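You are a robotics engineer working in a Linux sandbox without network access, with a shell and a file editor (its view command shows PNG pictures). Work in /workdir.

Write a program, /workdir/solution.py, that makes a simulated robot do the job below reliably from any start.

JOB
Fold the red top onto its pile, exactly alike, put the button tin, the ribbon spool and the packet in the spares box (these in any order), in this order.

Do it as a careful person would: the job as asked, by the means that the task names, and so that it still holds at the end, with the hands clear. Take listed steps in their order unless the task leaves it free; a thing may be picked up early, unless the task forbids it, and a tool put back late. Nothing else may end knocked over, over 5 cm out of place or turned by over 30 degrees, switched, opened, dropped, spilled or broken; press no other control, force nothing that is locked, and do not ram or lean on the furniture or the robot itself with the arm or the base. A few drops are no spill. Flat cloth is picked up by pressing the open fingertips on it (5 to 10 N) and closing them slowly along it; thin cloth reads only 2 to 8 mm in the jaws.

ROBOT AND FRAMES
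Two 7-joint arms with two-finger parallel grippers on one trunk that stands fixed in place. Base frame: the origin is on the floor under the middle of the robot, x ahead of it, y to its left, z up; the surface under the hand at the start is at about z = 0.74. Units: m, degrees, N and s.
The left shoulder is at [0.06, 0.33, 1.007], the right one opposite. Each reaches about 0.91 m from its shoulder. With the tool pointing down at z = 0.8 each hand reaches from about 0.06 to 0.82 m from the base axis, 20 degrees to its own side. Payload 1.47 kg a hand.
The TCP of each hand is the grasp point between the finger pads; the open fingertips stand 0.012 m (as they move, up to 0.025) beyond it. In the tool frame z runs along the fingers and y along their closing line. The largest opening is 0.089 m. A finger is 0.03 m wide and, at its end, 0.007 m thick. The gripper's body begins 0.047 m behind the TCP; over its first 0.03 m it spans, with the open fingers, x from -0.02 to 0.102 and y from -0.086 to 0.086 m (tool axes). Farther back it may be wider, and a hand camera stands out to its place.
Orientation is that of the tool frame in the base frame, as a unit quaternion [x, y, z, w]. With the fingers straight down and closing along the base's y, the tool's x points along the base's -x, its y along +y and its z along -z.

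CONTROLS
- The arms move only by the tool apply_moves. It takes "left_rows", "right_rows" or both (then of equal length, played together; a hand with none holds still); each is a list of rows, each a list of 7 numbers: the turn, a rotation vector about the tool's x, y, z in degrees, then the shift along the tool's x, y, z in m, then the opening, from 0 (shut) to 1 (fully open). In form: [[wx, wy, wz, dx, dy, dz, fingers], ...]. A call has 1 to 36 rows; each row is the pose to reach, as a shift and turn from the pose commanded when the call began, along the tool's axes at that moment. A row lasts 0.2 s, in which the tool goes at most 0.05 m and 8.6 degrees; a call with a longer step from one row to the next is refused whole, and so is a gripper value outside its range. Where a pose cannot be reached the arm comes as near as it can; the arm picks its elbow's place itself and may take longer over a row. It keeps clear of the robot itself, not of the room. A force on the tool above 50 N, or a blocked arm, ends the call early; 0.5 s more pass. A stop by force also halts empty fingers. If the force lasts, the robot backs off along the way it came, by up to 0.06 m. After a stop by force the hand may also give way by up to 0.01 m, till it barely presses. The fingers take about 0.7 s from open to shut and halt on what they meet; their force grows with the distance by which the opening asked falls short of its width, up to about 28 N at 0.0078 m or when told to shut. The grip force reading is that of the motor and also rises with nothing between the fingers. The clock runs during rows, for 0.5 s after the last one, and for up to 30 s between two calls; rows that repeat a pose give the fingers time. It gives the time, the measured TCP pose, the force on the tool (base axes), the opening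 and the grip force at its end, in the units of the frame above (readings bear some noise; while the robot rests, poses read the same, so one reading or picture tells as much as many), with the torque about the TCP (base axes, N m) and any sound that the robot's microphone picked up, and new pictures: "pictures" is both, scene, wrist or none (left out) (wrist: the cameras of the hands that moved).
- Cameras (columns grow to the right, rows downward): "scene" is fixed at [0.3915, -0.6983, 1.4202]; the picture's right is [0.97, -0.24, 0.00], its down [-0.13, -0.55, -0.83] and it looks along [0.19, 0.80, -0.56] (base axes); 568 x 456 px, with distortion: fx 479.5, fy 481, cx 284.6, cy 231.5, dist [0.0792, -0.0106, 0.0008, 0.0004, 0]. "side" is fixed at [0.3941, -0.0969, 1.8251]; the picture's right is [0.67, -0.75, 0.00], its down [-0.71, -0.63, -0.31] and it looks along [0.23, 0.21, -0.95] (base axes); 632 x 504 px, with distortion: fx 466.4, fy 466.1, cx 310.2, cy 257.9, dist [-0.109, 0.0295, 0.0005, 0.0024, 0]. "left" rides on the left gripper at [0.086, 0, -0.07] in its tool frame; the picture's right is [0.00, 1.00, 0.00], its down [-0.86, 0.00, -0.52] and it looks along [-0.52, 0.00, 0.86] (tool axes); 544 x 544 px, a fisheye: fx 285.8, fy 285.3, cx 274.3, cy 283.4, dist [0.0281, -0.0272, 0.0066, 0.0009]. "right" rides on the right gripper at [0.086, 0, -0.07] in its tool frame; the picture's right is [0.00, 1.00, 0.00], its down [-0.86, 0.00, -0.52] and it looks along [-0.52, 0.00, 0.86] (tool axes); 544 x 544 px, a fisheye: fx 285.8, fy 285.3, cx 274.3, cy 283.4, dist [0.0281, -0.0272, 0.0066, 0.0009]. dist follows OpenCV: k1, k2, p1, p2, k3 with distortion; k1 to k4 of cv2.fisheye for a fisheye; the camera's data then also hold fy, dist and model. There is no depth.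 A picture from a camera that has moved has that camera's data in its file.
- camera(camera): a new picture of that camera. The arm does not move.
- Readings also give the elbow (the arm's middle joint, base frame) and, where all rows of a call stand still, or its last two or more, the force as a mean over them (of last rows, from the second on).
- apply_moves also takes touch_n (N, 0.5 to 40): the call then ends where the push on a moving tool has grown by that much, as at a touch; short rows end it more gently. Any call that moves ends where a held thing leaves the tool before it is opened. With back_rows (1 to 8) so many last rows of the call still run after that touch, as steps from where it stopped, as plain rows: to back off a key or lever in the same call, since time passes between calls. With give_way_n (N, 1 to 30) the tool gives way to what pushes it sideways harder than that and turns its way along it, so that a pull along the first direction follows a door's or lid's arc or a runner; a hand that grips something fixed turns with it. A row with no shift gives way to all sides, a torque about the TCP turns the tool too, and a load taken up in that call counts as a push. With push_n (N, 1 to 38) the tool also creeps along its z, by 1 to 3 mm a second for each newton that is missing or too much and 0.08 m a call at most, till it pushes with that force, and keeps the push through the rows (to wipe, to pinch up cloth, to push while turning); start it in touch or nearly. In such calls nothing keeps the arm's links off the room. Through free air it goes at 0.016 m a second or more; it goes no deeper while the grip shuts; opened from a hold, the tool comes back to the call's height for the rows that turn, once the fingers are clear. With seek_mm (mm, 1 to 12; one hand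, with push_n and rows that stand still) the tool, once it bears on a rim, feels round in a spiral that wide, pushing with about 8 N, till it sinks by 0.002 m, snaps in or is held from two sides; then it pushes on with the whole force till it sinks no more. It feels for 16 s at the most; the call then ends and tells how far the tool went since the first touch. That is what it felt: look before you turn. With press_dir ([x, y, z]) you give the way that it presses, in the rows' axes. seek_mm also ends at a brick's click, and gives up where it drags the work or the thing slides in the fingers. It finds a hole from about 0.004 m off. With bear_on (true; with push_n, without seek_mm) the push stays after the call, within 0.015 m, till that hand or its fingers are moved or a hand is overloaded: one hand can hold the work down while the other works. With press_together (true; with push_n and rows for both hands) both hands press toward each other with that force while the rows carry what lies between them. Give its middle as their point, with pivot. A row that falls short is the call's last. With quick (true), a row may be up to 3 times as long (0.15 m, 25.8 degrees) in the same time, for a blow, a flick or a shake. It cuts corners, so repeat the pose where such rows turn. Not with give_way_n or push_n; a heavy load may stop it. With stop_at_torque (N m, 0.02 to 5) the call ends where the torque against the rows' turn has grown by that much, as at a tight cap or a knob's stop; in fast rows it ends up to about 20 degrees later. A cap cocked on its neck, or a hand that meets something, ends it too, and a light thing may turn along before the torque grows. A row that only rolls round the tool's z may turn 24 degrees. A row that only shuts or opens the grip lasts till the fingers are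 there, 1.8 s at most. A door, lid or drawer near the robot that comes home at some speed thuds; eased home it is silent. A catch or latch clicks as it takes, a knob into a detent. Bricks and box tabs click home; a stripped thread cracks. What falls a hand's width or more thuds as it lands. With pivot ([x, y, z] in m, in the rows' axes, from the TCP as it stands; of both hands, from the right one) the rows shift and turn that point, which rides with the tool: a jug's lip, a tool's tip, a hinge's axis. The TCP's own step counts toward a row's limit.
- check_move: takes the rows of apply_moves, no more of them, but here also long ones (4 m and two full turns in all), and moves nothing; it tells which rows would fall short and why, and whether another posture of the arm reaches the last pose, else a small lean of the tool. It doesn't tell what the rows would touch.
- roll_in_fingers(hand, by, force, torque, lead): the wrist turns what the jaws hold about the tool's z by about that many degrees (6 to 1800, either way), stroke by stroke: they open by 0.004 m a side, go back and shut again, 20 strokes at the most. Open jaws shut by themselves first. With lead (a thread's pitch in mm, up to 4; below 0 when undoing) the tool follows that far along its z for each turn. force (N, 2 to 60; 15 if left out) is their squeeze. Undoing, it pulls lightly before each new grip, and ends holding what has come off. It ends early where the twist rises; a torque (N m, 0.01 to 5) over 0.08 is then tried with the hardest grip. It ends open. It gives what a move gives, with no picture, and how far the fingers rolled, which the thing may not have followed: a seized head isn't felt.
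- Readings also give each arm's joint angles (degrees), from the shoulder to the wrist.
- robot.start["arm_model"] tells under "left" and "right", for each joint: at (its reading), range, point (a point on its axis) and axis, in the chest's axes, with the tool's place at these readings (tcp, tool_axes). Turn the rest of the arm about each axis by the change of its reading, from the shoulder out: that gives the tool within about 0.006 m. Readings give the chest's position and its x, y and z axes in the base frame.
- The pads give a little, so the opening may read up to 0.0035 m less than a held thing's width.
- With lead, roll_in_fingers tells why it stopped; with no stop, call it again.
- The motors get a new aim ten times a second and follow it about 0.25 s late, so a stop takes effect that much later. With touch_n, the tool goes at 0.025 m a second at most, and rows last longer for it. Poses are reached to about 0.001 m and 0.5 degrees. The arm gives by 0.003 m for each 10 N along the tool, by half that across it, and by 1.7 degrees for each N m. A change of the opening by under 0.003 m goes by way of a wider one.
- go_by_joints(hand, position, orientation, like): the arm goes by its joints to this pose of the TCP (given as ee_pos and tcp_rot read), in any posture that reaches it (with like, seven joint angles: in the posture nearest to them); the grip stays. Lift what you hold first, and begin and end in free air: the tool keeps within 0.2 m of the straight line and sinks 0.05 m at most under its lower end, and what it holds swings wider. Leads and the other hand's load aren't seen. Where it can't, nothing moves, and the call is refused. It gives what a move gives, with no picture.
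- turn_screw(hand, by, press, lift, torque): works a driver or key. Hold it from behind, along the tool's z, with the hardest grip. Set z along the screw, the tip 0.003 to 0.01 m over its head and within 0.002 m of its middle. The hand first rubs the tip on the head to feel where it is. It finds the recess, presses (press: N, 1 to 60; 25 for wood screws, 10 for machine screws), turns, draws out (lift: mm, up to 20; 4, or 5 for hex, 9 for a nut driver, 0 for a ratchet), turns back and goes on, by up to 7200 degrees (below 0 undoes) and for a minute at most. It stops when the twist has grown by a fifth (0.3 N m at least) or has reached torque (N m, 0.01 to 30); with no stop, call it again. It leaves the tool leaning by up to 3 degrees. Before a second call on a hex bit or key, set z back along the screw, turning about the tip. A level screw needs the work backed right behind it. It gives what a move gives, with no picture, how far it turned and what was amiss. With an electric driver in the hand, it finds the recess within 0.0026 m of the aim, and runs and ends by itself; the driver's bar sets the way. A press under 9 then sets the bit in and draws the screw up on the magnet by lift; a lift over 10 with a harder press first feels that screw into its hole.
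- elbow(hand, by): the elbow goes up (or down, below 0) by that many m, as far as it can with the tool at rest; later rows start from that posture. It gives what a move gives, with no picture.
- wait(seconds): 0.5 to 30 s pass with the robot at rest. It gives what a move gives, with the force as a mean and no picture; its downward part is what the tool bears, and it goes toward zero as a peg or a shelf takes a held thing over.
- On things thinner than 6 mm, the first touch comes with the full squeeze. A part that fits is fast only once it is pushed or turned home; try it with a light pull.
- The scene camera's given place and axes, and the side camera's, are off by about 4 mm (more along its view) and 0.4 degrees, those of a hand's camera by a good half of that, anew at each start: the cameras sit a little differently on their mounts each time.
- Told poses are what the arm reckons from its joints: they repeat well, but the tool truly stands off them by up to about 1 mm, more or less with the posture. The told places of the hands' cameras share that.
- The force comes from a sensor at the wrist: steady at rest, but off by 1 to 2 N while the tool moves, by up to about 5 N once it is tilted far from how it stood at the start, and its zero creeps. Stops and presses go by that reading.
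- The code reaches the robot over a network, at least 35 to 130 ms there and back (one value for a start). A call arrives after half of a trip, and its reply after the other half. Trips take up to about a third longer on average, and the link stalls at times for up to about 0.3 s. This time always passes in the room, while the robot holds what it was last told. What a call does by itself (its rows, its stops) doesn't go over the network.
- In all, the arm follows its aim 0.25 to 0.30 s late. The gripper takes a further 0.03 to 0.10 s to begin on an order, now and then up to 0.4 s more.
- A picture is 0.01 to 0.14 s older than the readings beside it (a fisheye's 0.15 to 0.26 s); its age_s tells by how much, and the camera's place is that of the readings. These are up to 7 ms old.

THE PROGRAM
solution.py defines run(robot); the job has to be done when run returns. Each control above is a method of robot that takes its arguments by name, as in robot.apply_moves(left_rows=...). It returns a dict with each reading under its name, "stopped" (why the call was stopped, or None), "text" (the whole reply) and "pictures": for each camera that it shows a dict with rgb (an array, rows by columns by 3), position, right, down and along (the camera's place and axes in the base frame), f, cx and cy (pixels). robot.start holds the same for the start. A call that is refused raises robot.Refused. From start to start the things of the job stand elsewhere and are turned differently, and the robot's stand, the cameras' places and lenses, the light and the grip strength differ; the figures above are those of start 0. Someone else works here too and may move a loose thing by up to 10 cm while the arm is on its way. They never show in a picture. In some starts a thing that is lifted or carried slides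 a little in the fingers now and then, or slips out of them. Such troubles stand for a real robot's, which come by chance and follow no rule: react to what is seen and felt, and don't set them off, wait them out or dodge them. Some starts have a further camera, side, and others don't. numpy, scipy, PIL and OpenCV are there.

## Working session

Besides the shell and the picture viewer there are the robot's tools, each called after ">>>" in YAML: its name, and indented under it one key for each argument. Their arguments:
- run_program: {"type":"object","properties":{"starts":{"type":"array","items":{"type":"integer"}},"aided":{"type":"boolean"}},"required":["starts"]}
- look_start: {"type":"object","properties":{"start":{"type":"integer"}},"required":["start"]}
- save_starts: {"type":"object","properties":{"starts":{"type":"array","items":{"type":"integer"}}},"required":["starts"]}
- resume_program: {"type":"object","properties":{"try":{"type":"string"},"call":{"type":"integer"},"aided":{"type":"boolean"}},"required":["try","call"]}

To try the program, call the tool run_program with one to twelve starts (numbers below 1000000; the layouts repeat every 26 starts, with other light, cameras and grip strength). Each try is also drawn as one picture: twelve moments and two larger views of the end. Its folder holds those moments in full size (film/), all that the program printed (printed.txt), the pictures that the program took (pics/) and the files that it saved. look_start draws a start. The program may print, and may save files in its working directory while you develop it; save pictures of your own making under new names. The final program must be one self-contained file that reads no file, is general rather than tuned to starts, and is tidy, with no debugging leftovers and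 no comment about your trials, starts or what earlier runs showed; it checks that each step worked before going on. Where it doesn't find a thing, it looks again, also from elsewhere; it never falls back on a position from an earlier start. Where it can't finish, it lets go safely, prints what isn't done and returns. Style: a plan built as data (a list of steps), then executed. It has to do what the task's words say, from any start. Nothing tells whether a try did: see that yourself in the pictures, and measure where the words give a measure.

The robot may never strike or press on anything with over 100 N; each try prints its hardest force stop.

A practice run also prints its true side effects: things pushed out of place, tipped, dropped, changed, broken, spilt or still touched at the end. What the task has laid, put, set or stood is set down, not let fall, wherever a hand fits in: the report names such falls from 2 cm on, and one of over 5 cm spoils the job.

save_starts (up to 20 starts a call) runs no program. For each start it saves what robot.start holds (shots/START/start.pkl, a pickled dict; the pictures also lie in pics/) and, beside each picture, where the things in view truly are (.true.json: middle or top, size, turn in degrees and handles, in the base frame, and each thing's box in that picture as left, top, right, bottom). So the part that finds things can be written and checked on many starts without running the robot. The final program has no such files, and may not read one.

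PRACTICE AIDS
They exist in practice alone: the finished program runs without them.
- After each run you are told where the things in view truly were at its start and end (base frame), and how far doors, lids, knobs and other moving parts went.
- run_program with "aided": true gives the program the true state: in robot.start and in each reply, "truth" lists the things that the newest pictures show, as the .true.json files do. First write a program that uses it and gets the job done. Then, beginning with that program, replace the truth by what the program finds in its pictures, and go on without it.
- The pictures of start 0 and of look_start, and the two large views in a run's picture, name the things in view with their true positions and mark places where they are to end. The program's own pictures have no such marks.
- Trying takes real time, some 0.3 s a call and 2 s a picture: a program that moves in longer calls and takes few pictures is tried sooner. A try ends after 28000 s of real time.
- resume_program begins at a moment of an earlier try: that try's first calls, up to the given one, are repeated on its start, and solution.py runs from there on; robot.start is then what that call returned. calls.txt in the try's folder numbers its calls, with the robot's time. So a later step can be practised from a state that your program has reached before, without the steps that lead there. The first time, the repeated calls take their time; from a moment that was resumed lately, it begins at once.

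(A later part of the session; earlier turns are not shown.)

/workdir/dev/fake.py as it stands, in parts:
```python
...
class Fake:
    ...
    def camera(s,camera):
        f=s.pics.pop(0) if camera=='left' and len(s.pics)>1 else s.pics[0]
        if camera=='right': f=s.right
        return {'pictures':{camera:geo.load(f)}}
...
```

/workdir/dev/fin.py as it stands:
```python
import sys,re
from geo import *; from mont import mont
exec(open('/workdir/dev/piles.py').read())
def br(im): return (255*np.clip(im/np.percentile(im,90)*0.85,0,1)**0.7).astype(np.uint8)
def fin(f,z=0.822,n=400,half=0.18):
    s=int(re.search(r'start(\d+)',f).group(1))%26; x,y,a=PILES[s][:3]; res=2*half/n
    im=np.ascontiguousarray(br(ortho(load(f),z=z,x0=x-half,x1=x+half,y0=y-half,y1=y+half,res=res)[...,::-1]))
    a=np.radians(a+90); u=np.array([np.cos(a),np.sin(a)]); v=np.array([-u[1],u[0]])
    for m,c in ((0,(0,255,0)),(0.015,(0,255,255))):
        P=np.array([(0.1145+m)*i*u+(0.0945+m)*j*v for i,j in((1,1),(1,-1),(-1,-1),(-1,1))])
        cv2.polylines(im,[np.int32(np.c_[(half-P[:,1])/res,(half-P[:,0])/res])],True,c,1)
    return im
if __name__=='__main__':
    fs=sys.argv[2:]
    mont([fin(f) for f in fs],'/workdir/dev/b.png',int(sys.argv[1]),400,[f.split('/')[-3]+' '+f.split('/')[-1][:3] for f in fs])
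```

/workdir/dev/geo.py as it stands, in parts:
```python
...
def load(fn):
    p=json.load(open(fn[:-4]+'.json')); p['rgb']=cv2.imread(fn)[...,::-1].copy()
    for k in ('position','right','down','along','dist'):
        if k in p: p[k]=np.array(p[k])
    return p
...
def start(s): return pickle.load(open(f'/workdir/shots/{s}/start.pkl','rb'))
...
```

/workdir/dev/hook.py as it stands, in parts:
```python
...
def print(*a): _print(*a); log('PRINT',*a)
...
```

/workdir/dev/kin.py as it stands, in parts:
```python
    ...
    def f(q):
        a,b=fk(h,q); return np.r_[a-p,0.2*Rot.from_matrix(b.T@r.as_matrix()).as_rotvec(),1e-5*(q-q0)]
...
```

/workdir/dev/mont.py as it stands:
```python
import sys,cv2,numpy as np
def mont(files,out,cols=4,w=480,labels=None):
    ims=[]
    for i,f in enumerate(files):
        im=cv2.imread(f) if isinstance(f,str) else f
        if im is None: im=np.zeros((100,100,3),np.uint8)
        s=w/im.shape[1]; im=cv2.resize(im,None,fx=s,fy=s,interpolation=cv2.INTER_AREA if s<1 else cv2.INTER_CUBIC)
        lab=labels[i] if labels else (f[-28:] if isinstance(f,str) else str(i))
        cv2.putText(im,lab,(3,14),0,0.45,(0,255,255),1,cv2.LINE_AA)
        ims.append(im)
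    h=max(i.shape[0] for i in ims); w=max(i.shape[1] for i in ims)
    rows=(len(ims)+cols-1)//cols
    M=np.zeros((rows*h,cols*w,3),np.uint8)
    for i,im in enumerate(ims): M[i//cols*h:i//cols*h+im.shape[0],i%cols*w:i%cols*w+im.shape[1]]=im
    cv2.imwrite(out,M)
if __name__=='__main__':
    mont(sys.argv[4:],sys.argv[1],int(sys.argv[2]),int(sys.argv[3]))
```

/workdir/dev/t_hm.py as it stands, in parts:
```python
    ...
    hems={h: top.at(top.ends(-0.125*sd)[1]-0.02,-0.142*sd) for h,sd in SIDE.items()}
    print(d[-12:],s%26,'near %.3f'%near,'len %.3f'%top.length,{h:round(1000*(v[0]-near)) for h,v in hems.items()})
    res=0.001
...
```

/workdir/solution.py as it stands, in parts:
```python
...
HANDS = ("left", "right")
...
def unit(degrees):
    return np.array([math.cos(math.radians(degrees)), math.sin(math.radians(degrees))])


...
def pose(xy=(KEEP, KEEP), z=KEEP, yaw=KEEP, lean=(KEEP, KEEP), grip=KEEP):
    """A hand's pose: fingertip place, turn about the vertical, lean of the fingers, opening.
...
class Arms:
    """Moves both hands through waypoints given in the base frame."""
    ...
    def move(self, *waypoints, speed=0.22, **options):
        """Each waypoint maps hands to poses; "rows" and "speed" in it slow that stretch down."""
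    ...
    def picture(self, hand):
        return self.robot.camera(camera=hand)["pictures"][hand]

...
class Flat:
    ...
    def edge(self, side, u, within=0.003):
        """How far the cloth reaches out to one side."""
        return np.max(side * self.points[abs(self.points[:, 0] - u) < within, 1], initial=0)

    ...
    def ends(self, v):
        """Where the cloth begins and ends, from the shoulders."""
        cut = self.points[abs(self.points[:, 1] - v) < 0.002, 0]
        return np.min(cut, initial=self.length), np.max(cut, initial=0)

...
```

View /workdir/dev/b.png

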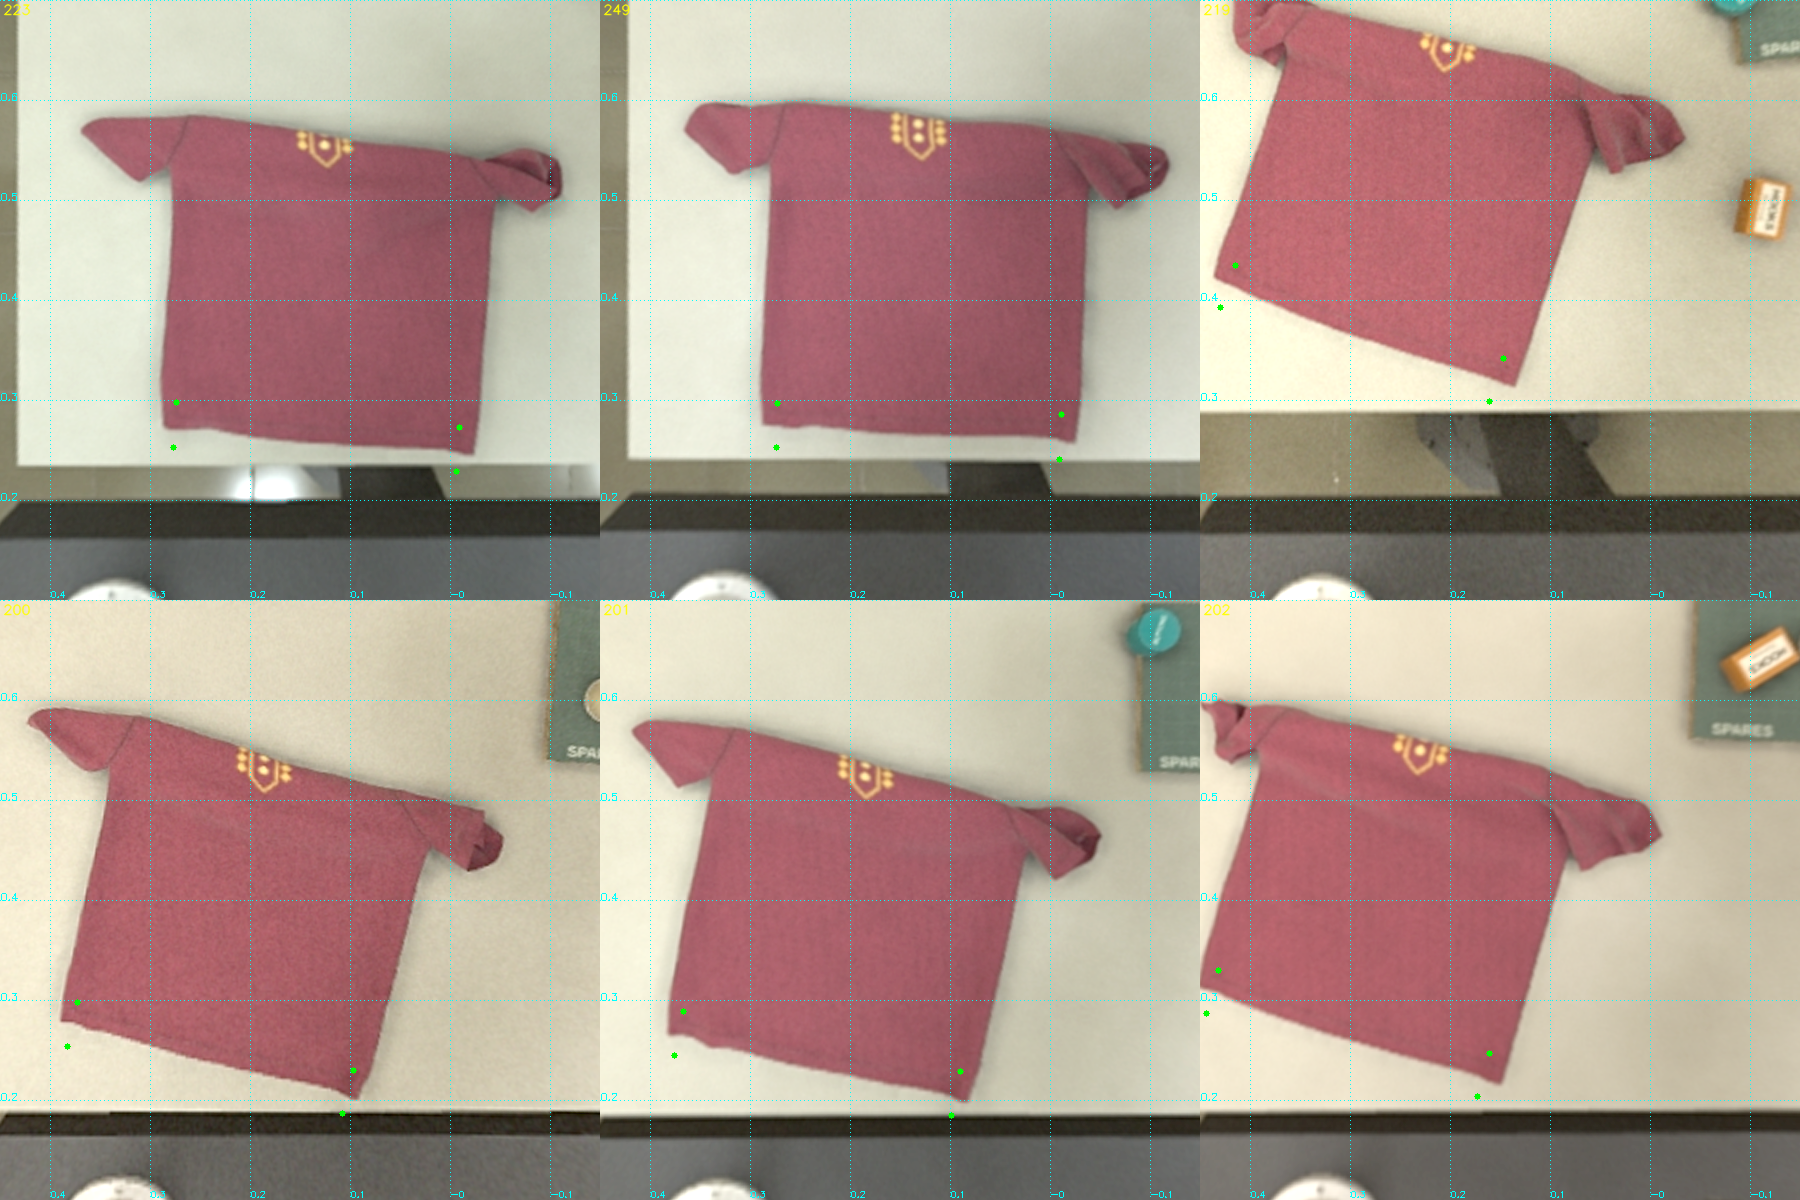

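```bash
cd /workdir/dev; cat > e29.py <<'EOF'

def run(robot):
    arms = Arms(robot)
    def rep(tag):
        r = arms.reading
        print(tag, r.get("stopped"))
        for h in HANDS:
            print("  ", h, np.round(r[h+"_ee_pos"],4), np.round(arms.state[h],3), np.round(r[h+"_wrist_force"],1), np.round(r[h+"_wrist_torque"],2), round(r[h+"_gripper_width"],4), np.round(r[h+"_joint angles"]))
    rep("start")
    arms.picture("left"); robot.camera(camera="scene")
    down = dict(arms.state)
    out = unit(178)
    try:
        arms.move({"rows": 3, **{hand: pose() for hand in HANDS}}, {"rows": 5, **{h: pose(down[h][:2] - 0.022*out, grip=0) for h in HANDS}}, push_n=6)
    except Trouble as t:
        print(t)
    rep("shut"); print(arms.reading["text"])
    arms.picture("left"); arms.picture("right"); robot.camera(camera="scene")
EOF
cat old/solution_040.py e29.py > ../solution.py; python -c "
import json
for s in (223,249):
    for c in ('scene','side'):
        try: print(s,c,json.load(open(f'/workdir/runs/040_start{s}/pics/000_{c}.json'))['position'])
        except Exception as e: print(s,c,'none')"
```

```text
223 scene [0.2355, 0.6922, 1.385]
223 side [0.6234, 0.0486, 1.8751]
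249 scene [0.4823, 0.7135, 1.4616]
249 side [0.3763, -0.104, 1.8615]
```

>>> resume_program:
  try: "040_start223"
  call: 34

```text
start 223: the program ran to its end; ended at 67 s after 6 calls; force stops 1, the hardest at 50 N; side effects: red top is still touched; picture: runs/041_start223/film.png
truly, at the start (base frame, m): red top middle [0.424, -0.046, 0.772], its own corners (two of the hem, then the upper outer ends) [[0.436, -0.124, 0.741], [0.421, -0.053, 0.741], [0.518, 0.012, 0.741], [0.353, -0.107, 0.741]], the middle of its top edge [0.439, 0.039, 0.745], 21% lying open; button tin middle [0.762, -0.271, 0.755], turned 85.0 degrees; spares box top [0.66, -0.44, 0.753], turned -90.0 degrees; ribbon spool middle [0.731, -0.153, 0.752], turned 163.0 degrees; packet middle [0.612, -0.211, 0.759], turned 99.0 degrees; folded red top middle [0.407, -0.38, 0.801], turned -96.0 degrees; folded red top middle [0.413, -0.379, 0.78], turned -95.0 degrees; folded red top middle [0.407, -0.387, 0.759], turned -97.0 degrees; order board middle [0.407, -0.379, 0.744], turned -96.0 degrees; spares board middle [0.66, -0.36, 0.744], turned -90.0 degrees; spares box middle [0.66, -0.44, 0.766], turned -90.0 degrees
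truly, at the end (base frame, m): red top middle [0.462, 0.12, 0.748], its own corners (two of the hem, then the upper outer ends) [[0.28, 0.27, 0.742], [0.246, -0.026, 0.747], [0.536, -0.089, 0.755], [0.569, 0.338, 0.748]], the middle of its top edge [0.49, 0.131, 0.742], 71% lying open; button tin middle [0.762, -0.271, 0.755], turned 85.0 degrees; spares box top [0.66, -0.44, 0.753], turned -90.0 degrees; ribbon spool middle [0.731, -0.153, 0.752], turned 163.0 degrees; packet middle [0.612, -0.211, 0.759], turned 99.0 degrees; folded red top middle [0.413, -0.379, 0.78], turned -95.0 degrees; folded red top middle [0.407, -0.387, 0.759], turned -97.0 degrees; order board middle [0.407, -0.379, 0.744], turned -96.0 degrees; folded red top middle [0.407, -0.38, 0.801], turned -96.0 degrees
start None
   left [0.2758 0.2804 0.7699] [  0.275   0.275   0.746 265.354  -0.902 -12.232   0.498] [-0.1  0.1  0.1] [-0.01 -0.03  0.01] 0.0443 [-16. -24.  30. 176.  48.  32.  54.]
   right [ 0.2489 -0.0134  0.7692] [ 2.4900e-01 -8.0000e-03  7.4600e-01  8.5927e+01  6.6700e-01  1.1914e+01
  4.9800e-01] [ 0.5 -0.4  0.7] [0.05 0.03 0.02] 0.0443 [ 27.   3.  33. 158.  22.  10. 133.]
stopped in row 5 (left hand): the force on the tool passed its limit at 50 N (the readings are from after the stop); the commanded pose is now the measured one
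shut stopped in row 5 (left hand): the force on the tool passed its limit at 50 N (the readings are from after the stop); the commanded pose is now the measured one
   left [0.2785 0.2795 0.7681] [  0.278   0.275   0.745 265.438  -0.874 -11.741   0.   ] [0.6 0.3 3.3] [ 0.03 -0.08 -0.01] 0.0257 [-16. -22.  30. 176.  48.  31.  55.]
   right [ 0.2518 -0.0115  0.7695] [ 2.5200e-01 -7.0000e-03  7.4600e-01  8.5842e+01  1.1580e+00  1.1742e+01
  0.0000e+00] [ 0.2 -0.3  3. ] [0.01 0.   0.01] 0.0267 [ 27.   4.  32. 158.  19.   9. 135.]
time: 67.2
left_ee_pos: [0.2785, 0.2795, 0.7681]
left_tcp_rot: [0.731, 0.675, -0.075, 0.07]
left_wrist_force: [0.6, 0.3, 3.3]
left_wrist_torque: [0.03, -0.08, -0.01]
left_gripper_width: 0.0257
left_finger_force: 0.5
left_joint angles: [-15.7, -22.2, 30.3, 175.6, 48.2, 31.1, 54.9]
left_elbow: [0.001, 0.2859, 1.2949]
right_ee_pos: [0.2518, -0.0115, 0.7695]
right_tcp_rot: [-0.677, 0.728, 0.068, 0.077]
right_wrist_force: [0.2, -0.3, 3.0]
right_wrist_torque: [0.01, 0.0, 0.01]
right_gripper_width: 0.0267
right_finger_force: 0.0
right_joint angles: [27.3, 3.5, 32.3, 157.5, 19.4, 9.4, 134.6]
right_elbow: [0.102, -0.2772, 1.297]
left joints allow a turn about the tool's z of: [300.0, -30.0]
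right joints allow a turn about the tool's z of: [40.0, -360.0]
chest position: [-0.0002, 0.0, 1.0068]
chest axes: [[1.0, 0.0, 0.0001], [0.0, 1.0, 0.0001], [-0.0001, -0.0001, 1.0]]
stops so far: 1, the hardest at 50 N
stopped in row 5 (left hand): the force on the tool passed its limit at 50 N (the readings are from after the stop); the commanded pose is now the measured one
```

```bash
cd /workdir/dev; cp old/solution_040.py ../solution.py; ls ../runs/041_start223/pics ../runs/041_start223/film; python - <<'EOF'
import glob,cv2
from mont import mont
from fin import br
F=sorted(glob.glob('/workdir/runs/041_start223/pics/*.png'))
mont([br(cv2.imread(f)) for f in F],'b.png',3,600,[f.split('/')[-1] for f in F])
import geo
st=geo.start(15)
for j in st['arm_model']['left']['joints'] if 'joints' in st['arm_model']['left'] else [st['arm_model']['left']]: print(j)
EOF
cat kin.py | head -50
```

```text
../runs/041_start223/film:
00_0s.png
01_7s.png
02_13s.png
03_26s.png
04_33s.png
05_40s.png
06_48s.png
07_53s.png
08_60s.png
09_66s.png
10_67s.png
11_67s.png

../runs/041_start223/pics:
046_left.json
046_left.png
047_scene.json
047_scene.png
049_left.json
049_left.png
050_right.json
050_right.png
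051_scene.json
051_scene.png
{'at': [60.35, -20.2, -20.85, 112.97, -7.03, 85.92, -138.84], 'range': [[-175.0, 175.0], [-116.0, 118.0], [-175.0, 175.0], [-3.0, 181.0], [-175.0, 175.0], [-95.0, 178.0], [-175.0, 175.0]], 'point': [[0.06, 0.33, 0.0], [0.06, 0.33, 0.0], [0.01, 0.4179, 0.275], [0.049, 0.3872, 0.2919], [0.3164, 0.1659, 0.345], [0.3164, 0.1659, 0.345], [0.3737, 0.1157, 0.2481]], 'axis': [[0.0, 0.0, -1.0], [0.8691, 0.4946, 0.0], [0.1708, -0.3001, -0.9385], [0.647, 0.7525, -0.1229], [-0.7509, 0.6568, 0.0691], [0.6584, 0.7527, -0.0008], [-0.0009, 0.0019, 1.0]], 'slides': [False, False, False, False, False, False, False], 'tcp': [0.3739, 0.1154, 0.0983], 'tool_axes': [[-1.0, 0.0002, -0.0009], [0.0002, 1.0, -0.0019], [0.0009, -0.0019, -1.0]]}
import numpy as np, pickle
from scipy.spatial.transform import Rotation as Rot
from scipy.optimize import least_squares
from lib import orient
D=pickle.load(open('/workdir/shots/0/start.pkl','rb')); M=D['arm_model']; C=np.array(D['chest position'])
def fk(h,q,pts=False):
    m=M[h]; R=np.eye(3); t=np.zeros(3); P=[]
    for a,p,d in zip(m['axis'],m['point'],np.radians(np.array(q)-m['at'])):
        P.append(R@p+t+C)
        r=Rot.from_rotvec(np.array(a)*d).as_matrix(); t=t+R@(p-r@p); R=R@r
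    out=(R@m['tcp']+t+C,R@np.array(m['tool_axes']).T)
    return out+(np.array(P),) if pts else out
def ik(h,p,r,q0=None):
    m=M[h]; lo,hi=np.array(m['range']).T
    if q0 is None: q0=np.array([30,0,0,90,0,90,0.])
    def f(q):
        a,b=fk(h,q); return np.r_[a-p,0.2*Rot.from_matrix(b.T@r.as_matrix()).as_rotvec(),1e-5*(q-q0)]
    s=least_squares(f,q0,bounds=(lo,hi)); return s.x,np.linalg.norm(s.fun[:6])
if __name__=='__main__':
    for z in (0.765,0.85,1.0,1.1,1.2,1.3,1.35):
        out=[]
        for lean in (0,15,30,45,60,90):
            a,b=0.3,1.0
            for i in range(7):
                r=(a+b)/2
                q,e=ik('right',np.array([0.06+r,-0.33,z]),orient(180,lean,0))
                if e<0.001:a=r
                else:b=r
            out.append(round(a,2))
        print(z,out)
```

View /workdir/dev/b.png

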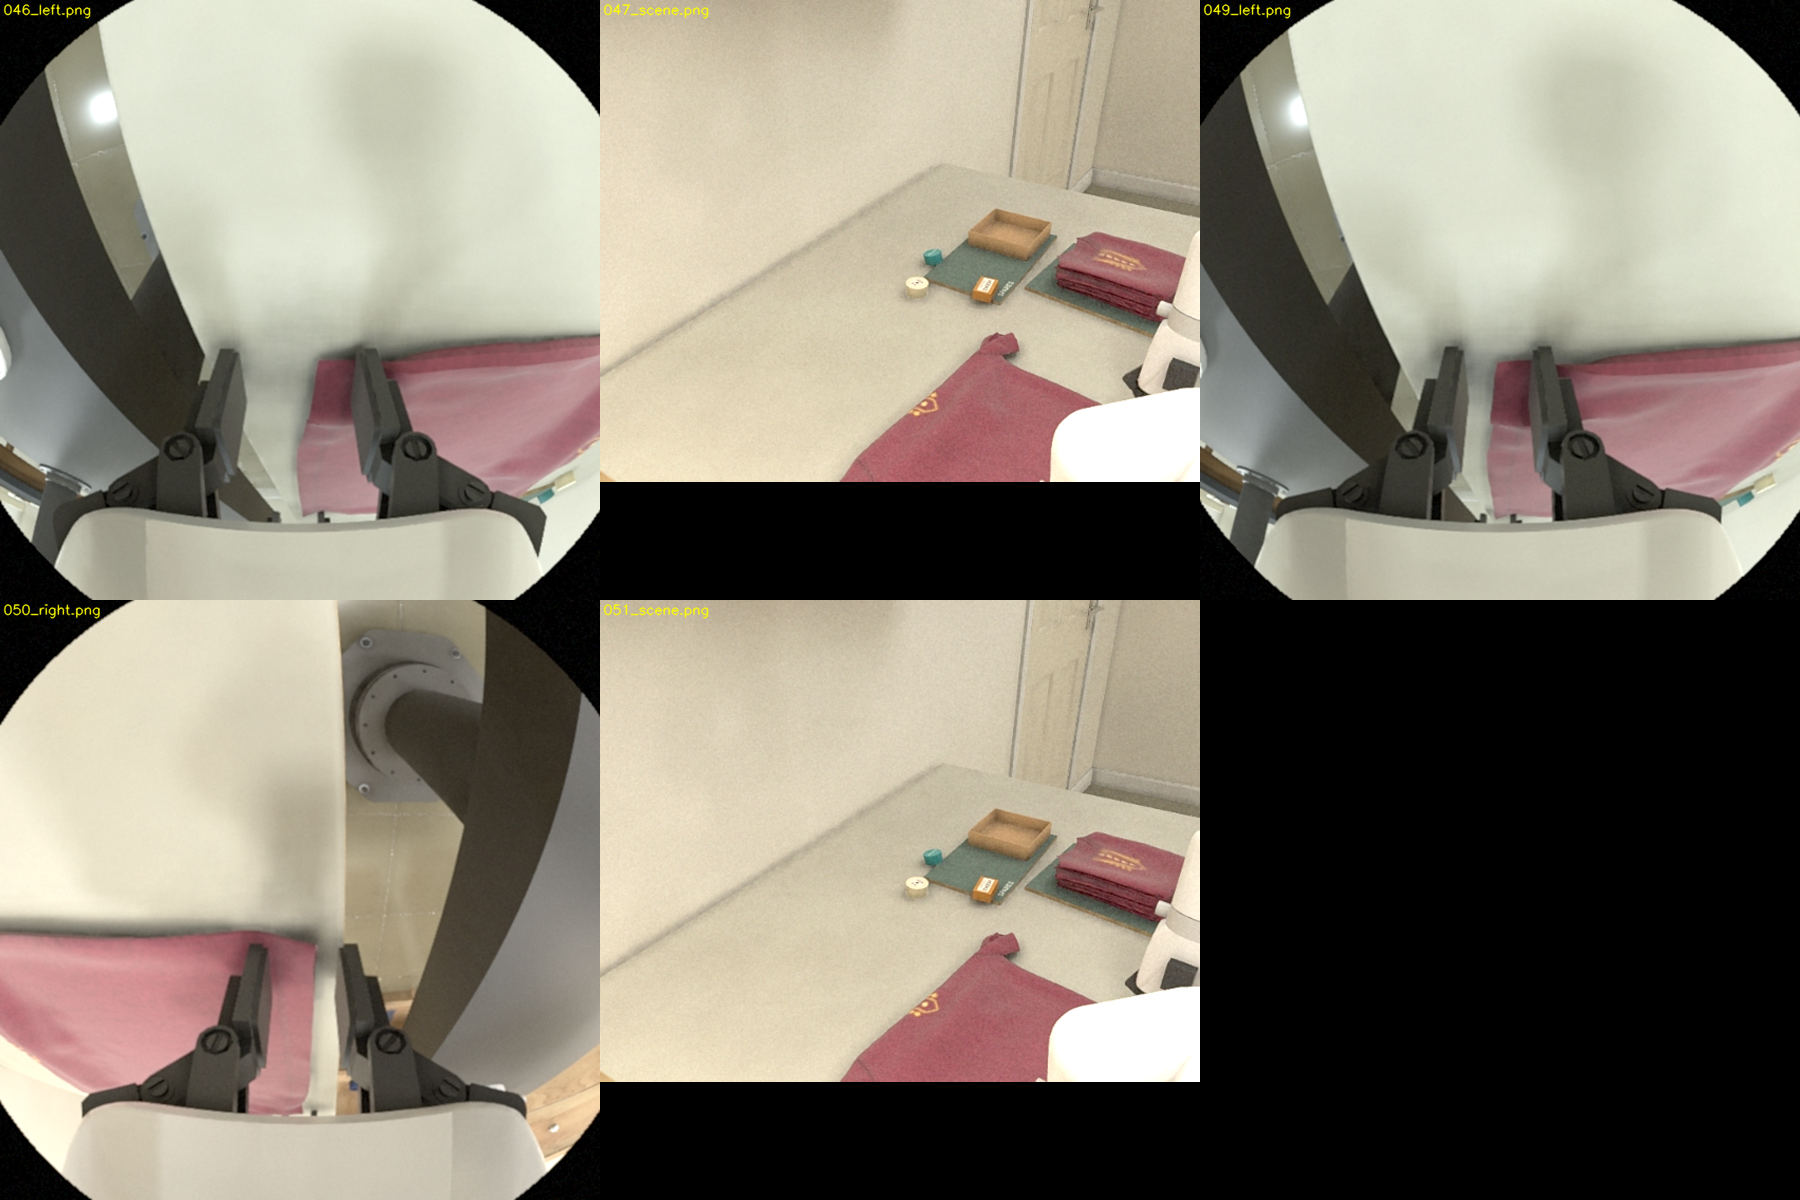

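```bash
cd /workdir/dev; cat > e29.py <<'EOF'

def run(robot):
    arms = Arms(robot)
    np.set_printoptions(suppress=True, linewidth=200)
    def rep(tag):
        r = arms.reading
        print(tag, r.get("stopped"))
        for h in HANDS:
            print("  ", h, np.round(r[h+"_ee_pos"],4), np.round(arms.state[h],3), np.round(r[h+"_wrist_force"],1), np.round(r[h+"_wrist_torque"],2), round(r[h+"_gripper_width"],4), np.round(r[h+"_joint angles"],1))
    rep("start")
    down = dict(arms.state)
    out = unit(178)
    for h in HANDS:
        try:
            arms.move({"rows": 3, h: pose()}, {"rows": 5, h: pose(down[h][:2] - 0.022*out, grip=0)}, push_n=6)
        except Trouble as t:
            pass
        rep("shut " + h)
EOF
cat old/solution_040.py e29.py > ../solution.py
```

```text
(no output)
```

>>> resume_program:
  try: "040_start223"
  call: 34

```text
start 223: the program ran to its end; ended at 69 s after 2 calls; force stops 1, the hardest at 50 N; side effects: red top is still touched; picture: runs/042_start223/film.png
truly, at the start (base frame, m): red top middle [0.424, -0.046, 0.772], its own corners (two of the hem, then the upper outer ends) [[0.436, -0.124, 0.741], [0.421, -0.053, 0.741], [0.518, 0.012, 0.741], [0.353, -0.107, 0.741]], the middle of its top edge [0.439, 0.039, 0.745], 21% lying open; button tin middle [0.762, -0.271, 0.755], turned 85.0 degrees; spares box top [0.66, -0.44, 0.753], turned -90.0 degrees; ribbon spool middle [0.731, -0.153, 0.752], turned 163.0 degrees; packet middle [0.612, -0.211, 0.759], turned 99.0 degrees; folded red top middle [0.407, -0.38, 0.801], turned -96.0 degrees; folded red top middle [0.413, -0.379, 0.78], turned -95.0 degrees; folded red top middle [0.407, -0.387, 0.759], turned -97.0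 degrees; order board middle [0.407, -0.379, 0.744], turned -96.0 degrees; spares board middle [0.66, -0.36, 0.744], turned -90.0 degrees; spares box middle [0.66, -0.44, 0.766], turned -90.0 degrees
truly, at the end (base frame, m): red top middle [0.462, 0.12, 0.748], its own corners (two of the hem, then the upper outer ends) [[0.281, 0.271, 0.742], [0.27, -0.021, 0.749], [0.536, -0.089, 0.756], [0.569, 0.337, 0.748]], the middle of its top edge [0.49, 0.131, 0.742], 70% lying open; button tin middle [0.762, -0.271, 0.755], turned 85.0 degrees; spares box top [0.66, -0.44, 0.753], turned -90.0 degrees; ribbon spool middle [0.731, -0.153, 0.752], turned 163.0 degrees; packet middle [0.612, -0.211, 0.759], turned 99.0 degrees; folded red top middle [0.413, -0.379, 0.78], turned -95.0 degrees; folded red top middle [0.407, -0.387, 0.759], turned -97.0 degrees; order board middle [0.407, -0.379, 0.744], turned -96.0 degrees; folded red top middle [0.407, -0.38, 0.801], turned -96.0 degrees
start None
   left [0.2758 0.2804 0.7699] [  0.275   0.275   0.746 265.354  -0.902 -12.232   0.498] [-0.1  0.1  0.1] [-0.01 -0.03  0.01] 0.0443 [-15.6 -23.6  29.7 176.1  48.3  32.3  54.4]
   right [ 0.2489 -0.0134  0.7692] [ 0.249 -0.008  0.746 85.927  0.667 11.914  0.498] [ 0.5 -0.4  0.7] [0.05 0.03 0.02] 0.0443 [ 26.8   3.2  33.3 157.8  22.    9.6 132.6]
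shut left stopped in row 5 (left hand): the force on the tool passed its limit at 50 N (the readings are from after the stop); the commanded pose is now the measured one
   left [0.2786 0.28   0.7682] [  0.278   0.275   0.745 265.354  -1.136 -11.98    0.   ] [-0.8  0.5  2.5] [-0.02 -0.09  0.01] 0.0267 [-15.9 -22.   30.1 175.5  48.   31.3  54.8]
   right [ 0.249  -0.0132  0.7695] [ 0.249 -0.008  0.746 85.927  0.667 11.914  0.498] [ 0.3 -0.3  0.5] [0.05 0.03 0.02] 0.0443 [ 26.7   3.1  33.4 157.8  22.1   9.5 132.6]
shut right None
   left [0.2784 0.2802 0.7682] [  0.278   0.275   0.745 265.354  -1.136 -11.98    0.   ] [0.  0.2 2.6] [ 0.01 -0.03  0.  ] 0.0273 [-15.8 -22.   30.  175.5  48.1  31.2  54.6]
   right [ 0.271  -0.0126  0.7693] [ 0.271 -0.008  0.746 85.679  0.784 12.158  0.   ] [-1.1 -0.1  5.2] [-0.05  0.02  0.  ] 0.0019 [ 25.2   5.1  31.3 155.5  19.9  10.  131. ]
```

```bash
cd /workdir/dev; cat > e29.py <<'EOF'

def run(robot):
    arms = Arms(robot)
    np.set_printoptions(suppress=True, linewidth=200)
    h = "left"
    def rep(tag):
        r = arms.reading
        print(tag, (r.get("stopped") or "")[:17], np.round(r[h+"_ee_pos"],4), np.round(arms.state[h][3:],2), np.round(r[h+"_wrist_force"],1), np.round(r[h+"_wrist_torque"],2), round(r[h+"_gripper_width"],4), np.round(r[h+"_joint angles"],1))
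    def mv(tag, *a, **k):
        try:
            arms.move(*a, **k)
        except Trouble as t:
            pass
        rep(tag)
    rep("start")
    d = arms.state[h].copy()
    up = d + pose((0,0),0.02,0,(0,0),0)
    out = unit(178)
    mv("push only", {"rows": 8, h: pose()}, push_n=6)
    for i in range(1, 6):
        mv("step", {"rows": 2, h: pose(d[:2] - 0.0044*i*out, grip=0.5-0.1*i)}, push_n=6)
    mv("open", {h: pose(grip=0.5)})
    mv("up", {h: up})
    mv("air shut", {"rows": 5, h: pose(d[:2] - 0.022*out, grip=0)})
    mv("up", {h: up})
    for i in range(1, 4):
        mv("air step", {h: pose(d[:2] - 0.0044*i*out)})
EOF
cat old/solution_040.py e29.py > ../solution.py
```

```text
(no output)
```

>>> resume_program:
  try: "040_start223"
  call: 34

```text
start 223: the program ran to its end; ended at 81 s after 13 calls; force stops 1, the hardest at 50 N; side effects: red top is still touched; picture: runs/043_start223/film.png
truly, at the start (base frame, m): red top middle [0.424, -0.046, 0.772], its own corners (two of the hem, then the upper outer ends) [[0.436, -0.124, 0.741], [0.421, -0.053, 0.741], [0.518, 0.012, 0.741], [0.353, -0.107, 0.741]], the middle of its top edge [0.439, 0.039, 0.745], 21% lying open; button tin middle [0.762, -0.271, 0.755], turned 85.0 degrees; spares box top [0.66, -0.44, 0.753], turned -90.0 degrees; ribbon spool middle [0.731, -0.153, 0.752], turned 163.0 degrees; packet middle [0.612, -0.211, 0.759], turned 99.0 degrees; folded red top middle [0.407, -0.38, 0.801], turned -96.0 degrees; folded red top middle [0.413, -0.379, 0.78], turned -95.0 degrees; folded red top middle [0.407, -0.387, 0.759], turned -97.0 degrees; order board middle [0.407, -0.379, 0.744], turned -96.0 degrees; spares board middle [0.66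, -0.36, 0.744], turned -90.0 degrees; spares box middle [0.66, -0.44, 0.766], turned -90.0 degrees
truly, at the end (base frame, m): red top middle [0.464, 0.12, 0.748], its own corners (two of the hem, then the upper outer ends) [[0.295, 0.268, 0.742], [0.252, -0.029, 0.747], [0.536, -0.089, 0.755], [0.569, 0.338, 0.748]], the middle of its top edge [0.49, 0.131, 0.742], 70% lying open; button tin middle [0.762, -0.271, 0.755], turned 85.0 degrees; spares box top [0.66, -0.44, 0.753], turned -90.0 degrees; ribbon spool middle [0.731, -0.153, 0.752], turned 163.0 degrees; packet middle [0.612, -0.211, 0.759], turned 99.0 degrees; folded red top middle [0.413, -0.379, 0.78], turned -95.0 degrees; folded red top middle [0.407, -0.387, 0.759], turned -97.0 degrees; order board middle [0.407, -0.379, 0.744], turned -96.0 degrees; folded red top middle [0.407, -0.38, 0.801], turned -96.0 degrees
start  [0.2758 0.2804 0.7699] [265.35  -0.9  -12.23   0.5 ] [-0.1  0.1  0.1] [-0.01 -0.03  0.01] 0.0443 [-15.6 -23.6  29.7 176.1  48.3  32.3  54.4]
push only  [0.2765 0.2795 0.7667] [265.35  -0.81 -11.99   0.5 ] [-0.4  1.7  6.4] [ 0.11  0.09 -0.02] 0.0448 [-15.3 -22.   30.1 175.9  48.9  30.8  54.3]
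step stopped in row 2  [0.2782 0.2799 0.7676] [265.28  -1.21 -11.73   0.4 ] [0.  0.2 0.4] [-0.01  0.    0.01] 0.0383 [-15.9 -21.9  30.3 175.4  47.7  31.2  55.1]
step  [0.2838 0.2798 0.7678] [265.35  -1.45 -11.64   0.3 ] [-5.2  0.4  9. ] [0.06 0.12 0.04] 0.0273 [-16.9 -20.4  30.6 174.3  46.5  30.8  55.7]
step stopped in row 2  [0.2864 0.2805 0.768 ] [265.44  -1.44 -11.8    0.2 ] [0.2 0.4 2.4] [-0.01 -0.13  0.01] 0.0173 [-17.3 -19.9  30.3 173.8  46.1  30.9  55.5]
step  [0.2926 0.2796 0.7676] [265.6   -1.5  -11.56   0.1 ] [-3.9  2.7 10.6] [0.1  0.09 0.01] 0.0084 [-18.  -18.1  30.8 172.6  45.   30.1  56.4]
step  [0.2993 0.2795 0.7676] [265.52  -1.28 -11.98   0.  ] [-0.1  0.6  2.2] [ 0.04 -0.05  0.  ] 0.0019 [-18.5 -16.6  30.5 171.5  44.8  29.4  55.9]
open  [0.2989 0.2794 0.7677] [265.52  -1.28 -11.98   0.5 ] [-0.1 -0.1  0.1] [0.01 0.   0.  ] 0.0448 [-18.4 -16.7  30.4 171.6  44.9  29.5  55.8]
up  [0.2745 0.2799 0.7887] [265.35  -0.9  -12.23   0.5 ] [-0.4  0.1 -0.4] [-0.02 -0.04  0.01] 0.0448 [-15.9 -31.3  29.1 176.3  44.3  39.5  58.1]
air shut  [0.2971 0.2786 0.7891] [265.35  -0.9  -12.23   0.  ] [-0.3  0.4 -0.4] [-0.07 -0.04  0.01] 0.0 [-18.4 -24.7  29.7 172.   42.4  36.8  58.1]
up  [0.2755 0.2801 0.7888] [265.35  -0.9  -12.23   0.5 ] [-0.2  0.   0. ] [ 0.   -0.03  0.01] 0.0443 [-15.7 -31.2  28.5 176.4  44.6  39.3  57.7]
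air step  [0.2791 0.2798 0.7886] [265.35  -0.9  -12.23   0.5 ] [-0.6 -0.3  0. ] [ 0.05 -0.09  0.02] 0.0443 [-16.2 -30.   28.5 175.7  44.4  38.8  57.6]
air step  [0.2838 0.28   0.7889] [265.35  -0.9  -12.23   0.5 ] [-0.3  0.1 -0.1] [-0.02 -0.04  0.01] 0.0443 [-16.7 -28.5  28.7 174.8  44.   38.1  57.6]
air step  [0.2881 0.2798 0.7888] [265.35  -0.9  -12.23   0.5 ] [-0.6 -0.1  0.2] [ 0.01 -0.1   0.03] 0.0443 [-17.1 -27.3  28.8 174.   43.7  37.5  57.6]
```

```bash
cd /workdir/dev; python - <<'EOF'
s=open('e29.py').read()
i=s.index('    mv("push only"')
open('e29.py','w').write(s[:i].replace('[:17]','[:70]')+'''    for dy in (-0.01, -0.005):
        e = d + pose((0,dy),0,0,(0,0),0)
        mv("over", {h: up}, {h: up + pose((0,dy),0,0,(0,0),0)}, {"rows": 2, h: e})
        mv("nip %s" % dy, {"rows": 3, h: pose()}, {"rows": 5, h: pose(e[:2] - 0.022*out, grip=0)}, push_n=6)
        mv("open", {"rows": 4, h: pose(e[:2], grip=0.5)})
''')
s=open('t_hm.py').read()
s=s.replace("for h,v in hems.items()})","for h,v in hems.items()},[[round(1000*top.edge(-sd,top.ends(-0.125*sd)[1]-b)) for b in (0.02,0.035)] for sd in (1,-1)])")
open('t_hm.py','w').write(s)
EOF
cat old/solution_040.py e29.py > ../solution.py; python t_hm.py 040 039 035 033
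```

```text
040_start167 11 near 0.286 len 0.315 {'left': 122, 'right': 49} [[153, 155], [154, 155]]
040_start200 18 near 0.190 len 0.312 {'left': 107, 'right': 39} [[154, 156], [155, 156]]
040_start201 19 near 0.187 len 0.311 {'left': 102, 'right': 41} [[154, 156], [155, 155]]
040_start202 20 near 0.190 len 0.310 {'left': 140, 'right': 56} [[156, 158], [159, 157]]
040_start204 22 near 0.190 len 0.307 {'left': 138, 'right': 52} [[158, 159], [157, 157]]
040_start206 24 near 0.190 len 0.295 {'left': 149, 'right': 69} [[154, 157], [156, 155]]
040_start209 1 near 0.187 len 0.317 {'left': 96, 'right': 29} [[154, 157], [155, 156]]
040_start216 8 near 0.187 len 0.311 {'left': 114, 'right': 46} [[156, 157], [154, 155]]
040_start219 11 near 0.289 len 0.316 {'left': 146, 'right': 52} [[159, 159], [159, 159]]
040_start223 15 near 0.238 len 0.310 {'left': 59, 'right': 35} [[155, 156], [156, 157]]
040_start245 11 near 0.286 len 0.332 {'left': 116, 'right': 38} [[159, 159], [158, 159]]
040_start249 15 near 0.241 len 0.319 {'left': 56, 'right': 44} [[156, 156], [155, 156]]
039_start151 21 near 0.190 len 0.293 {'left': 129, 'right': 52} [[157, 159], [158, 159]]
039_start153 23 near 0.190 len 0.302 {'left': 134, 'right': 50} [[158, 158], [157, 158]]
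039_start155 25 near 0.190 len 0.318 {'left': 103, 'right': 37} [[153, 155], [152, 154]]
039_start159 3 near 0.187 len 0.320 {'left': 98, 'right': 35} [[155, 156], [154, 155]]
039_start167 11 near 0.289 len 0.301 {'left': 141, 'right': 62} [[155, 157], [156, 157]]
039_start169 13 near 0.193 len 0.315 {'left': 143, 'right': 52} [[157, 159], [159, 159]]
039_start171 15 near 0.241 len 0.319 {'left': 67, 'right': 61} [[156, 156], [154, 156]]
039_start172 16 near 0.190 len 0.294 {'left': 126, 'right': 42} [[155, 156], [155, 156]]
039_start176 20 near 0.190 len 0.314 {'left': 116, 'right': 47} [[156, 157], [158, 157]]
039_start178 22 near 0.187 len 0.305 {'left': 129, 'right': 49} [[156, 159], [157, 158]]
039_start180 24 near 0.190 len 0.286 {'left': 159, 'right': 54} [[158, 160], [151, 151]]
039_start190 8 near 0.184 len 0.320 {'left': 110, 'right': 31} [[156, 157], [156, 156]]
035_start137 7 near 0.193 len 0.320 {'left': 102, 'right': 47} [[158, 157], [156, 158]]
035_start139 9 near 0.184 len 0.305 {'left': 112, 'right': 35} [[156, 156], [156, 156]]
035_start140 10 near 0.187 len 0.316 {'left': 100, 'right': 35} [[154, 156], [155, 154]]
035_start142 12 near 0.190 len 0.313 {'left': 62, 'right': 53} [[156, 156], [156, 156]]
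035_start143 13 near 0.193 len 0.323 {'left': 123, 'right': 58} [[158, 158], [158, 159]]
035_start144 14 near 0.187 len 0.342 {'left': 77, 'right': 39} [[156, 158], [157, 157]]
035_start146 16 near 0.184 len 0.317 {'left': 97, 'right': 31} [[157, 158], [156, 157]]
035_start147 17 near 0.193 len 0.298 {'left': 104, 'right': 49} [[153, 156], [157, 156]]
035_start148 18 near 0.187 len 0.345 {'left': 100, 'right': 39} [[156, 157], [155, 155]]
035_start149 19 near 0.190 len 0.315 {'left': 95, 'right': 34} [[156, 157], [156, 156]]
035_start150 20 near 0.187 len 0.319 {'left': 110, 'right': 34} [[154, 155], [154, 154]]
035_start164 8 near 0.187 len 0.320 {'left': 116, 'right': 46} [[158, 159], [158, 158]]
033_start130 0 near 0.193 len 0.297 {'left': 134, 'right': 56} [[157, 159], [158, 159]]
033_start131 1 near 0.193 len 0.302 {'left': 128, 'right': 54} [[157, 158], [158, 158]]
033_start132 2 near 0.190 len 0.303 {'left': 108, 'right': 35} [[154, 155], [155, 155]]
033_start133 3 near 0.190 len 0.325 {'left': 93, 'right': 36} [[153, 156], [157, 157]]
033_start134 4 near 0.190 len 0.315 {'left': 57, 'right': 37} [[156, 157], [155, 156]]
033_start135 5 near 0.196 len 0.303 {'left': 127, 'right': 51} [[157, 158], [158, 158]]
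033_start136 6 near 0.187 len 0.317 {'left': 54, 'right': 38} [[158, 159], [159, 158]]
033_start138 8 near 0.193 len 0.315 {'left': 122, 'right': 54} [[156, 157], [156, 156]]
033_start141 11 near 0.286 len 0.320 {'left': 117, 'right': 50} [[155, 155], [156, 155]]
033_start145 15 near 0.235 len 0.309 {'left': 64, 'right': 44} [[156, 156], [155, 157]]
033_start152 22 near 0.187 len 0.302 {'left': 131, 'right': 43} [[157, 158], [158, 158]]
033_start154 24 near 0.193 len 0.313 {'left': 123, 'right': 41} [[155, 155], [155, 155]]
```

>>> resume_program:
  try: "040_start223"
  call: 34

```text
start 223: the program ran to its end; ended at 75 s after 6 calls; force stops 0; side effects: red top is still touched; picture: runs/044_start223/film.png
truly, at the start (base frame, m): red top middle [0.424, -0.046, 0.772], its own corners (two of the hem, then the upper outer ends) [[0.436, -0.124, 0.741], [0.421, -0.053, 0.741], [0.518, 0.012, 0.741], [0.353, -0.107, 0.741]], the middle of its top edge [0.439, 0.039, 0.745], 21% lying open; button tin middle [0.762, -0.271, 0.755], turned 85.0 degrees; spares box top [0.66, -0.44, 0.753], turned -90.0 degrees; ribbon spool middle [0.731, -0.153, 0.752], turned 163.0 degrees; packet middle [0.612, -0.211, 0.759], turned 99.0 degrees; folded red top middle [0.407, -0.38, 0.801], turned -96.0 degrees; folded red top middle [0.413, -0.379, 0.78], turned -95.0 degrees; folded red top middle [0.407, -0.387, 0.759], turned -97.0 degrees; order board middle [0.407, -0.379, 0.744], turned -96.0 degrees; spares board middle [0.66, -0.36, 0.744], turned -90.0 degrees; spares box middle [0.66, -0.44, 0.766], turned -90.0 degrees
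truly, at the end (base frame, m): red top middle [0.464, 0.12, 0.748], its own corners (two of the hem, then the upper outer ends) [[0.288, 0.269, 0.742], [0.252, -0.029, 0.747], [0.536, -0.089, 0.755], [0.569, 0.338, 0.748]], the middle of its top edge [0.49, 0.131, 0.742], 70% lying open; button tin middle [0.762, -0.271, 0.755], turned 85.0 degrees; spares box top [0.66, -0.44, 0.753], turned -90.0 degrees; ribbon spool middle [0.731, -0.153, 0.752], turned 163.0 degrees; packet middle [0.612, -0.211, 0.759], turned 99.0 degrees; folded red top middle [0.413, -0.379, 0.78], turned -95.0 degrees; folded red top middle [0.407, -0.387, 0.759], turned -97.0 degrees; order board middle [0.407, -0.379, 0.744], turned -96.0 degrees; folded red top middle [0.407, -0.38, 0.801], turned -96.0 degrees
start  [0.2758 0.2804 0.7699] [265.35  -0.9  -12.23   0.5 ] [-0.1  0.1  0.1] [-0.01 -0.03  0.01] 0.0443 [-15.6 -23.6  29.7 176.1  48.3  32.3  54.4]
over  [0.2763 0.2703 0.7698] [265.35  -0.9  -12.23   0.5 ] [-0.3  0.2 -0.2] [-0.04 -0.05  0.01] 0.0443 [-13.9 -23.1  30.8 175.8  49.7  31.8  56. ]
nip -0.01  [0.2989 0.2692 0.7689] [265.35  -0.66 -12.16   0.  ] [-2.4 -0.7  8.1] [ 0.02 -0.05  0.02] 0.0032 [-16.3 -17.2  31.1 171.8  47.   29.   56.4]
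open  [0.2756 0.2703 0.7677] [265.35  -0.66 -12.16   0.5 ] [0.4 0.1 2.7] [ 0.01 -0.15  0.01] 0.0443 [-13.1 -22.7  30.5 176.2  50.5  30.8  55.4]
over  [0.2755 0.2749 0.7683] [265.35  -0.9  -12.23   0.5 ] [0.3 0.1 0.9] [-0.01 -0.03  0.  ] 0.0443 [-14.3 -22.7  29.9 175.9  48.7  31.6  55.6]
nip -0.005  [0.2972 0.2742 0.7689] [265.52  -1.04 -12.07   0.  ] [-2.5 -0.2  9. ] [ 0.09 -0.01  0.02] 0.0024 [-16.8 -17.4  30.2 172.   45.8  29.5  56.4]
open  [0.2765 0.2755 0.7678] [265.52  -1.04 -12.07   0.5 ] [0.3 0.  2.2] [ 0.01 -0.13  0.02] 0.0448 [-13.9 -22.5  29.7 176.   49.   30.8  55.4]
```

```bash
cd /workdir/dev; cp old/solution_040.py ../solution.py; ls old; grep -n "hems = \|hems=" -r old/*.py old/*/c2_cloth.py | cut -c1-220; grep -n "0\.142\|0\.135" e2*.py | cut -c1-200; O=b W=300 python show.py 040 1,-5,-4,-3,-2,-1 202,219,216,200,167,201
```

```text
c1_base.py
c1_v2.py
c1b_things.py
c2_cloth.py
c2_cloth_024.py
c2_v2.py
c2_v3.py
c2_v4.py
c2_v5.py
c2_v6.py
c3_spares.py
c3_v2.py
c4_plan_024.py
e1.py
e10.py
e11.py
e12.py
e13.py
e14.py
e15.py
e16.py
e17.py
e18.py
e19.py
e2.py
e20.py
e3.py
e4.py
e5.py
e6.py
e7.py
e8.py
e9.py
hook.py
solution_027.py
solution_033.py
solution_035.py
solution_039.py
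solution_040.py
v26
v27
v30
v31
v32
v33
v35
v39
v40
x1.py
old/c2_cloth_024.py:200:        hems = {hand: top.at(top.ends(-0.115 * side)[1] - V['bite'], -0.125 * side) for hand, side in SIDE.items()}
old/c2_v3.py:157:        hems = {hand: top.at(top.end(-side * (apart - 0.01)) - V['bite'], -side * apart) for hand, side in SIDE.items()}
old/c2_v4.py:157:        hems = {hand: top.at(top.end(-side * (apart - 0.01)) - V['bite'], -side * apart) for hand, side in SIDE.items()}
old/c2_v5.py:169:        hems = {hand: top.at(top.ends(-side * (apart - 0.01))[1] - V['bite'], -side * apart) for hand, side in SIDE.items()}
old/c2_v6.py:172:        hems = {hand: top.at(top.ends(-0.115 * side)[1] - 0.028, -0.125 * side) for hand, side in SIDE.items()}
old/solution_027.py:768:        hems = {hand: top.at(top.ends(-0.115 * side)[1] - 0.02, -0.125 * side) for hand, side in SIDE.items()}
old/solution_033.py:796:        hems = {hand: top.at(top.ends(-0.125 * side)[1] - 0.02, -0.142 * side) for hand, side in SIDE.items()}
old/solution_035.py:796:        hems = {hand: top.at(top.ends(-0.125 * side)[1] - 0.02, -0.142 * side) for hand, side in SIDE.items()}
old/solution_039.py:795:        hems = {hand: top.at(top.ends(-0.125 * side)[1] - 0.02, -0.142 * side) for hand, side in SIDE.items()}
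old/solution_040.py:795:        hems = {hand: top.at(top.ends(-0.125 * side)[1] - 0.02, -0.142 * side) for hand, side in SIDE.items()}
old/v26/c2_cloth.py:195:        hems = {hand: top.at(top.ends(-0.115 * side)[1] - V['bite'], -0.125 * side) for hand, side in SIDE.items()}
old/v27/c2_cloth.py:195:        hems = {hand: top.at(top.ends(-0.115 * side)[1] - 0.02, -0.125 * side) for hand, side in SIDE.items()}
old/v30/c2_cloth.py:193:        hems = {hand: top.at(top.ends(-0.115 * side)[1] - 0.02, -0.125 * side) for hand, side in SIDE.items()}
old/v31/c2_cloth.py:196:        hems = {hand: top.at(top.ends(-0.115 * side)[1] - 0.02, -0.125 * side) for hand, side in SIDE.items()}
old/v32/c2_cloth.py:198:        hems = {hand: top.at(top.ends(-0.125 * side)[1] - V['hb'], -V['hv'] * side) for hand, side in SIDE.items()}
old/v33/c2_cloth.py:199:        hems = {hand: top.at(top.ends(-0.125 * side)[1] - 0.02, -0.142 * side) for hand, side in SIDE.items()}
old/v35/c2_cloth.py:199:        hems = {hand: top.at(top.ends(-0.125 * side)[1] - 0.02, -0.142 * side) for hand, side in SIDE.items()}
old/v39/c2_cloth.py:198:        hems = {hand: top.at(top.ends(-0.125 * side)[1] - 0.02, -0.142 * side) for hand, side in SIDE.items()}
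old/v40/c2_cloth.py:198:        hems = {hand: top.at(top.ends(-0.125 * side)[1] - 0.02, -0.142 * side) for hand, side in SIDE.items()}
e26.py:2:A=dict(hv=0.142,hb=0.02,st=0);B=dict(hv=0.142,hb=0.02,st=0.005);C=dict(hv=0.125,hb=0.02,st=0.006)
```

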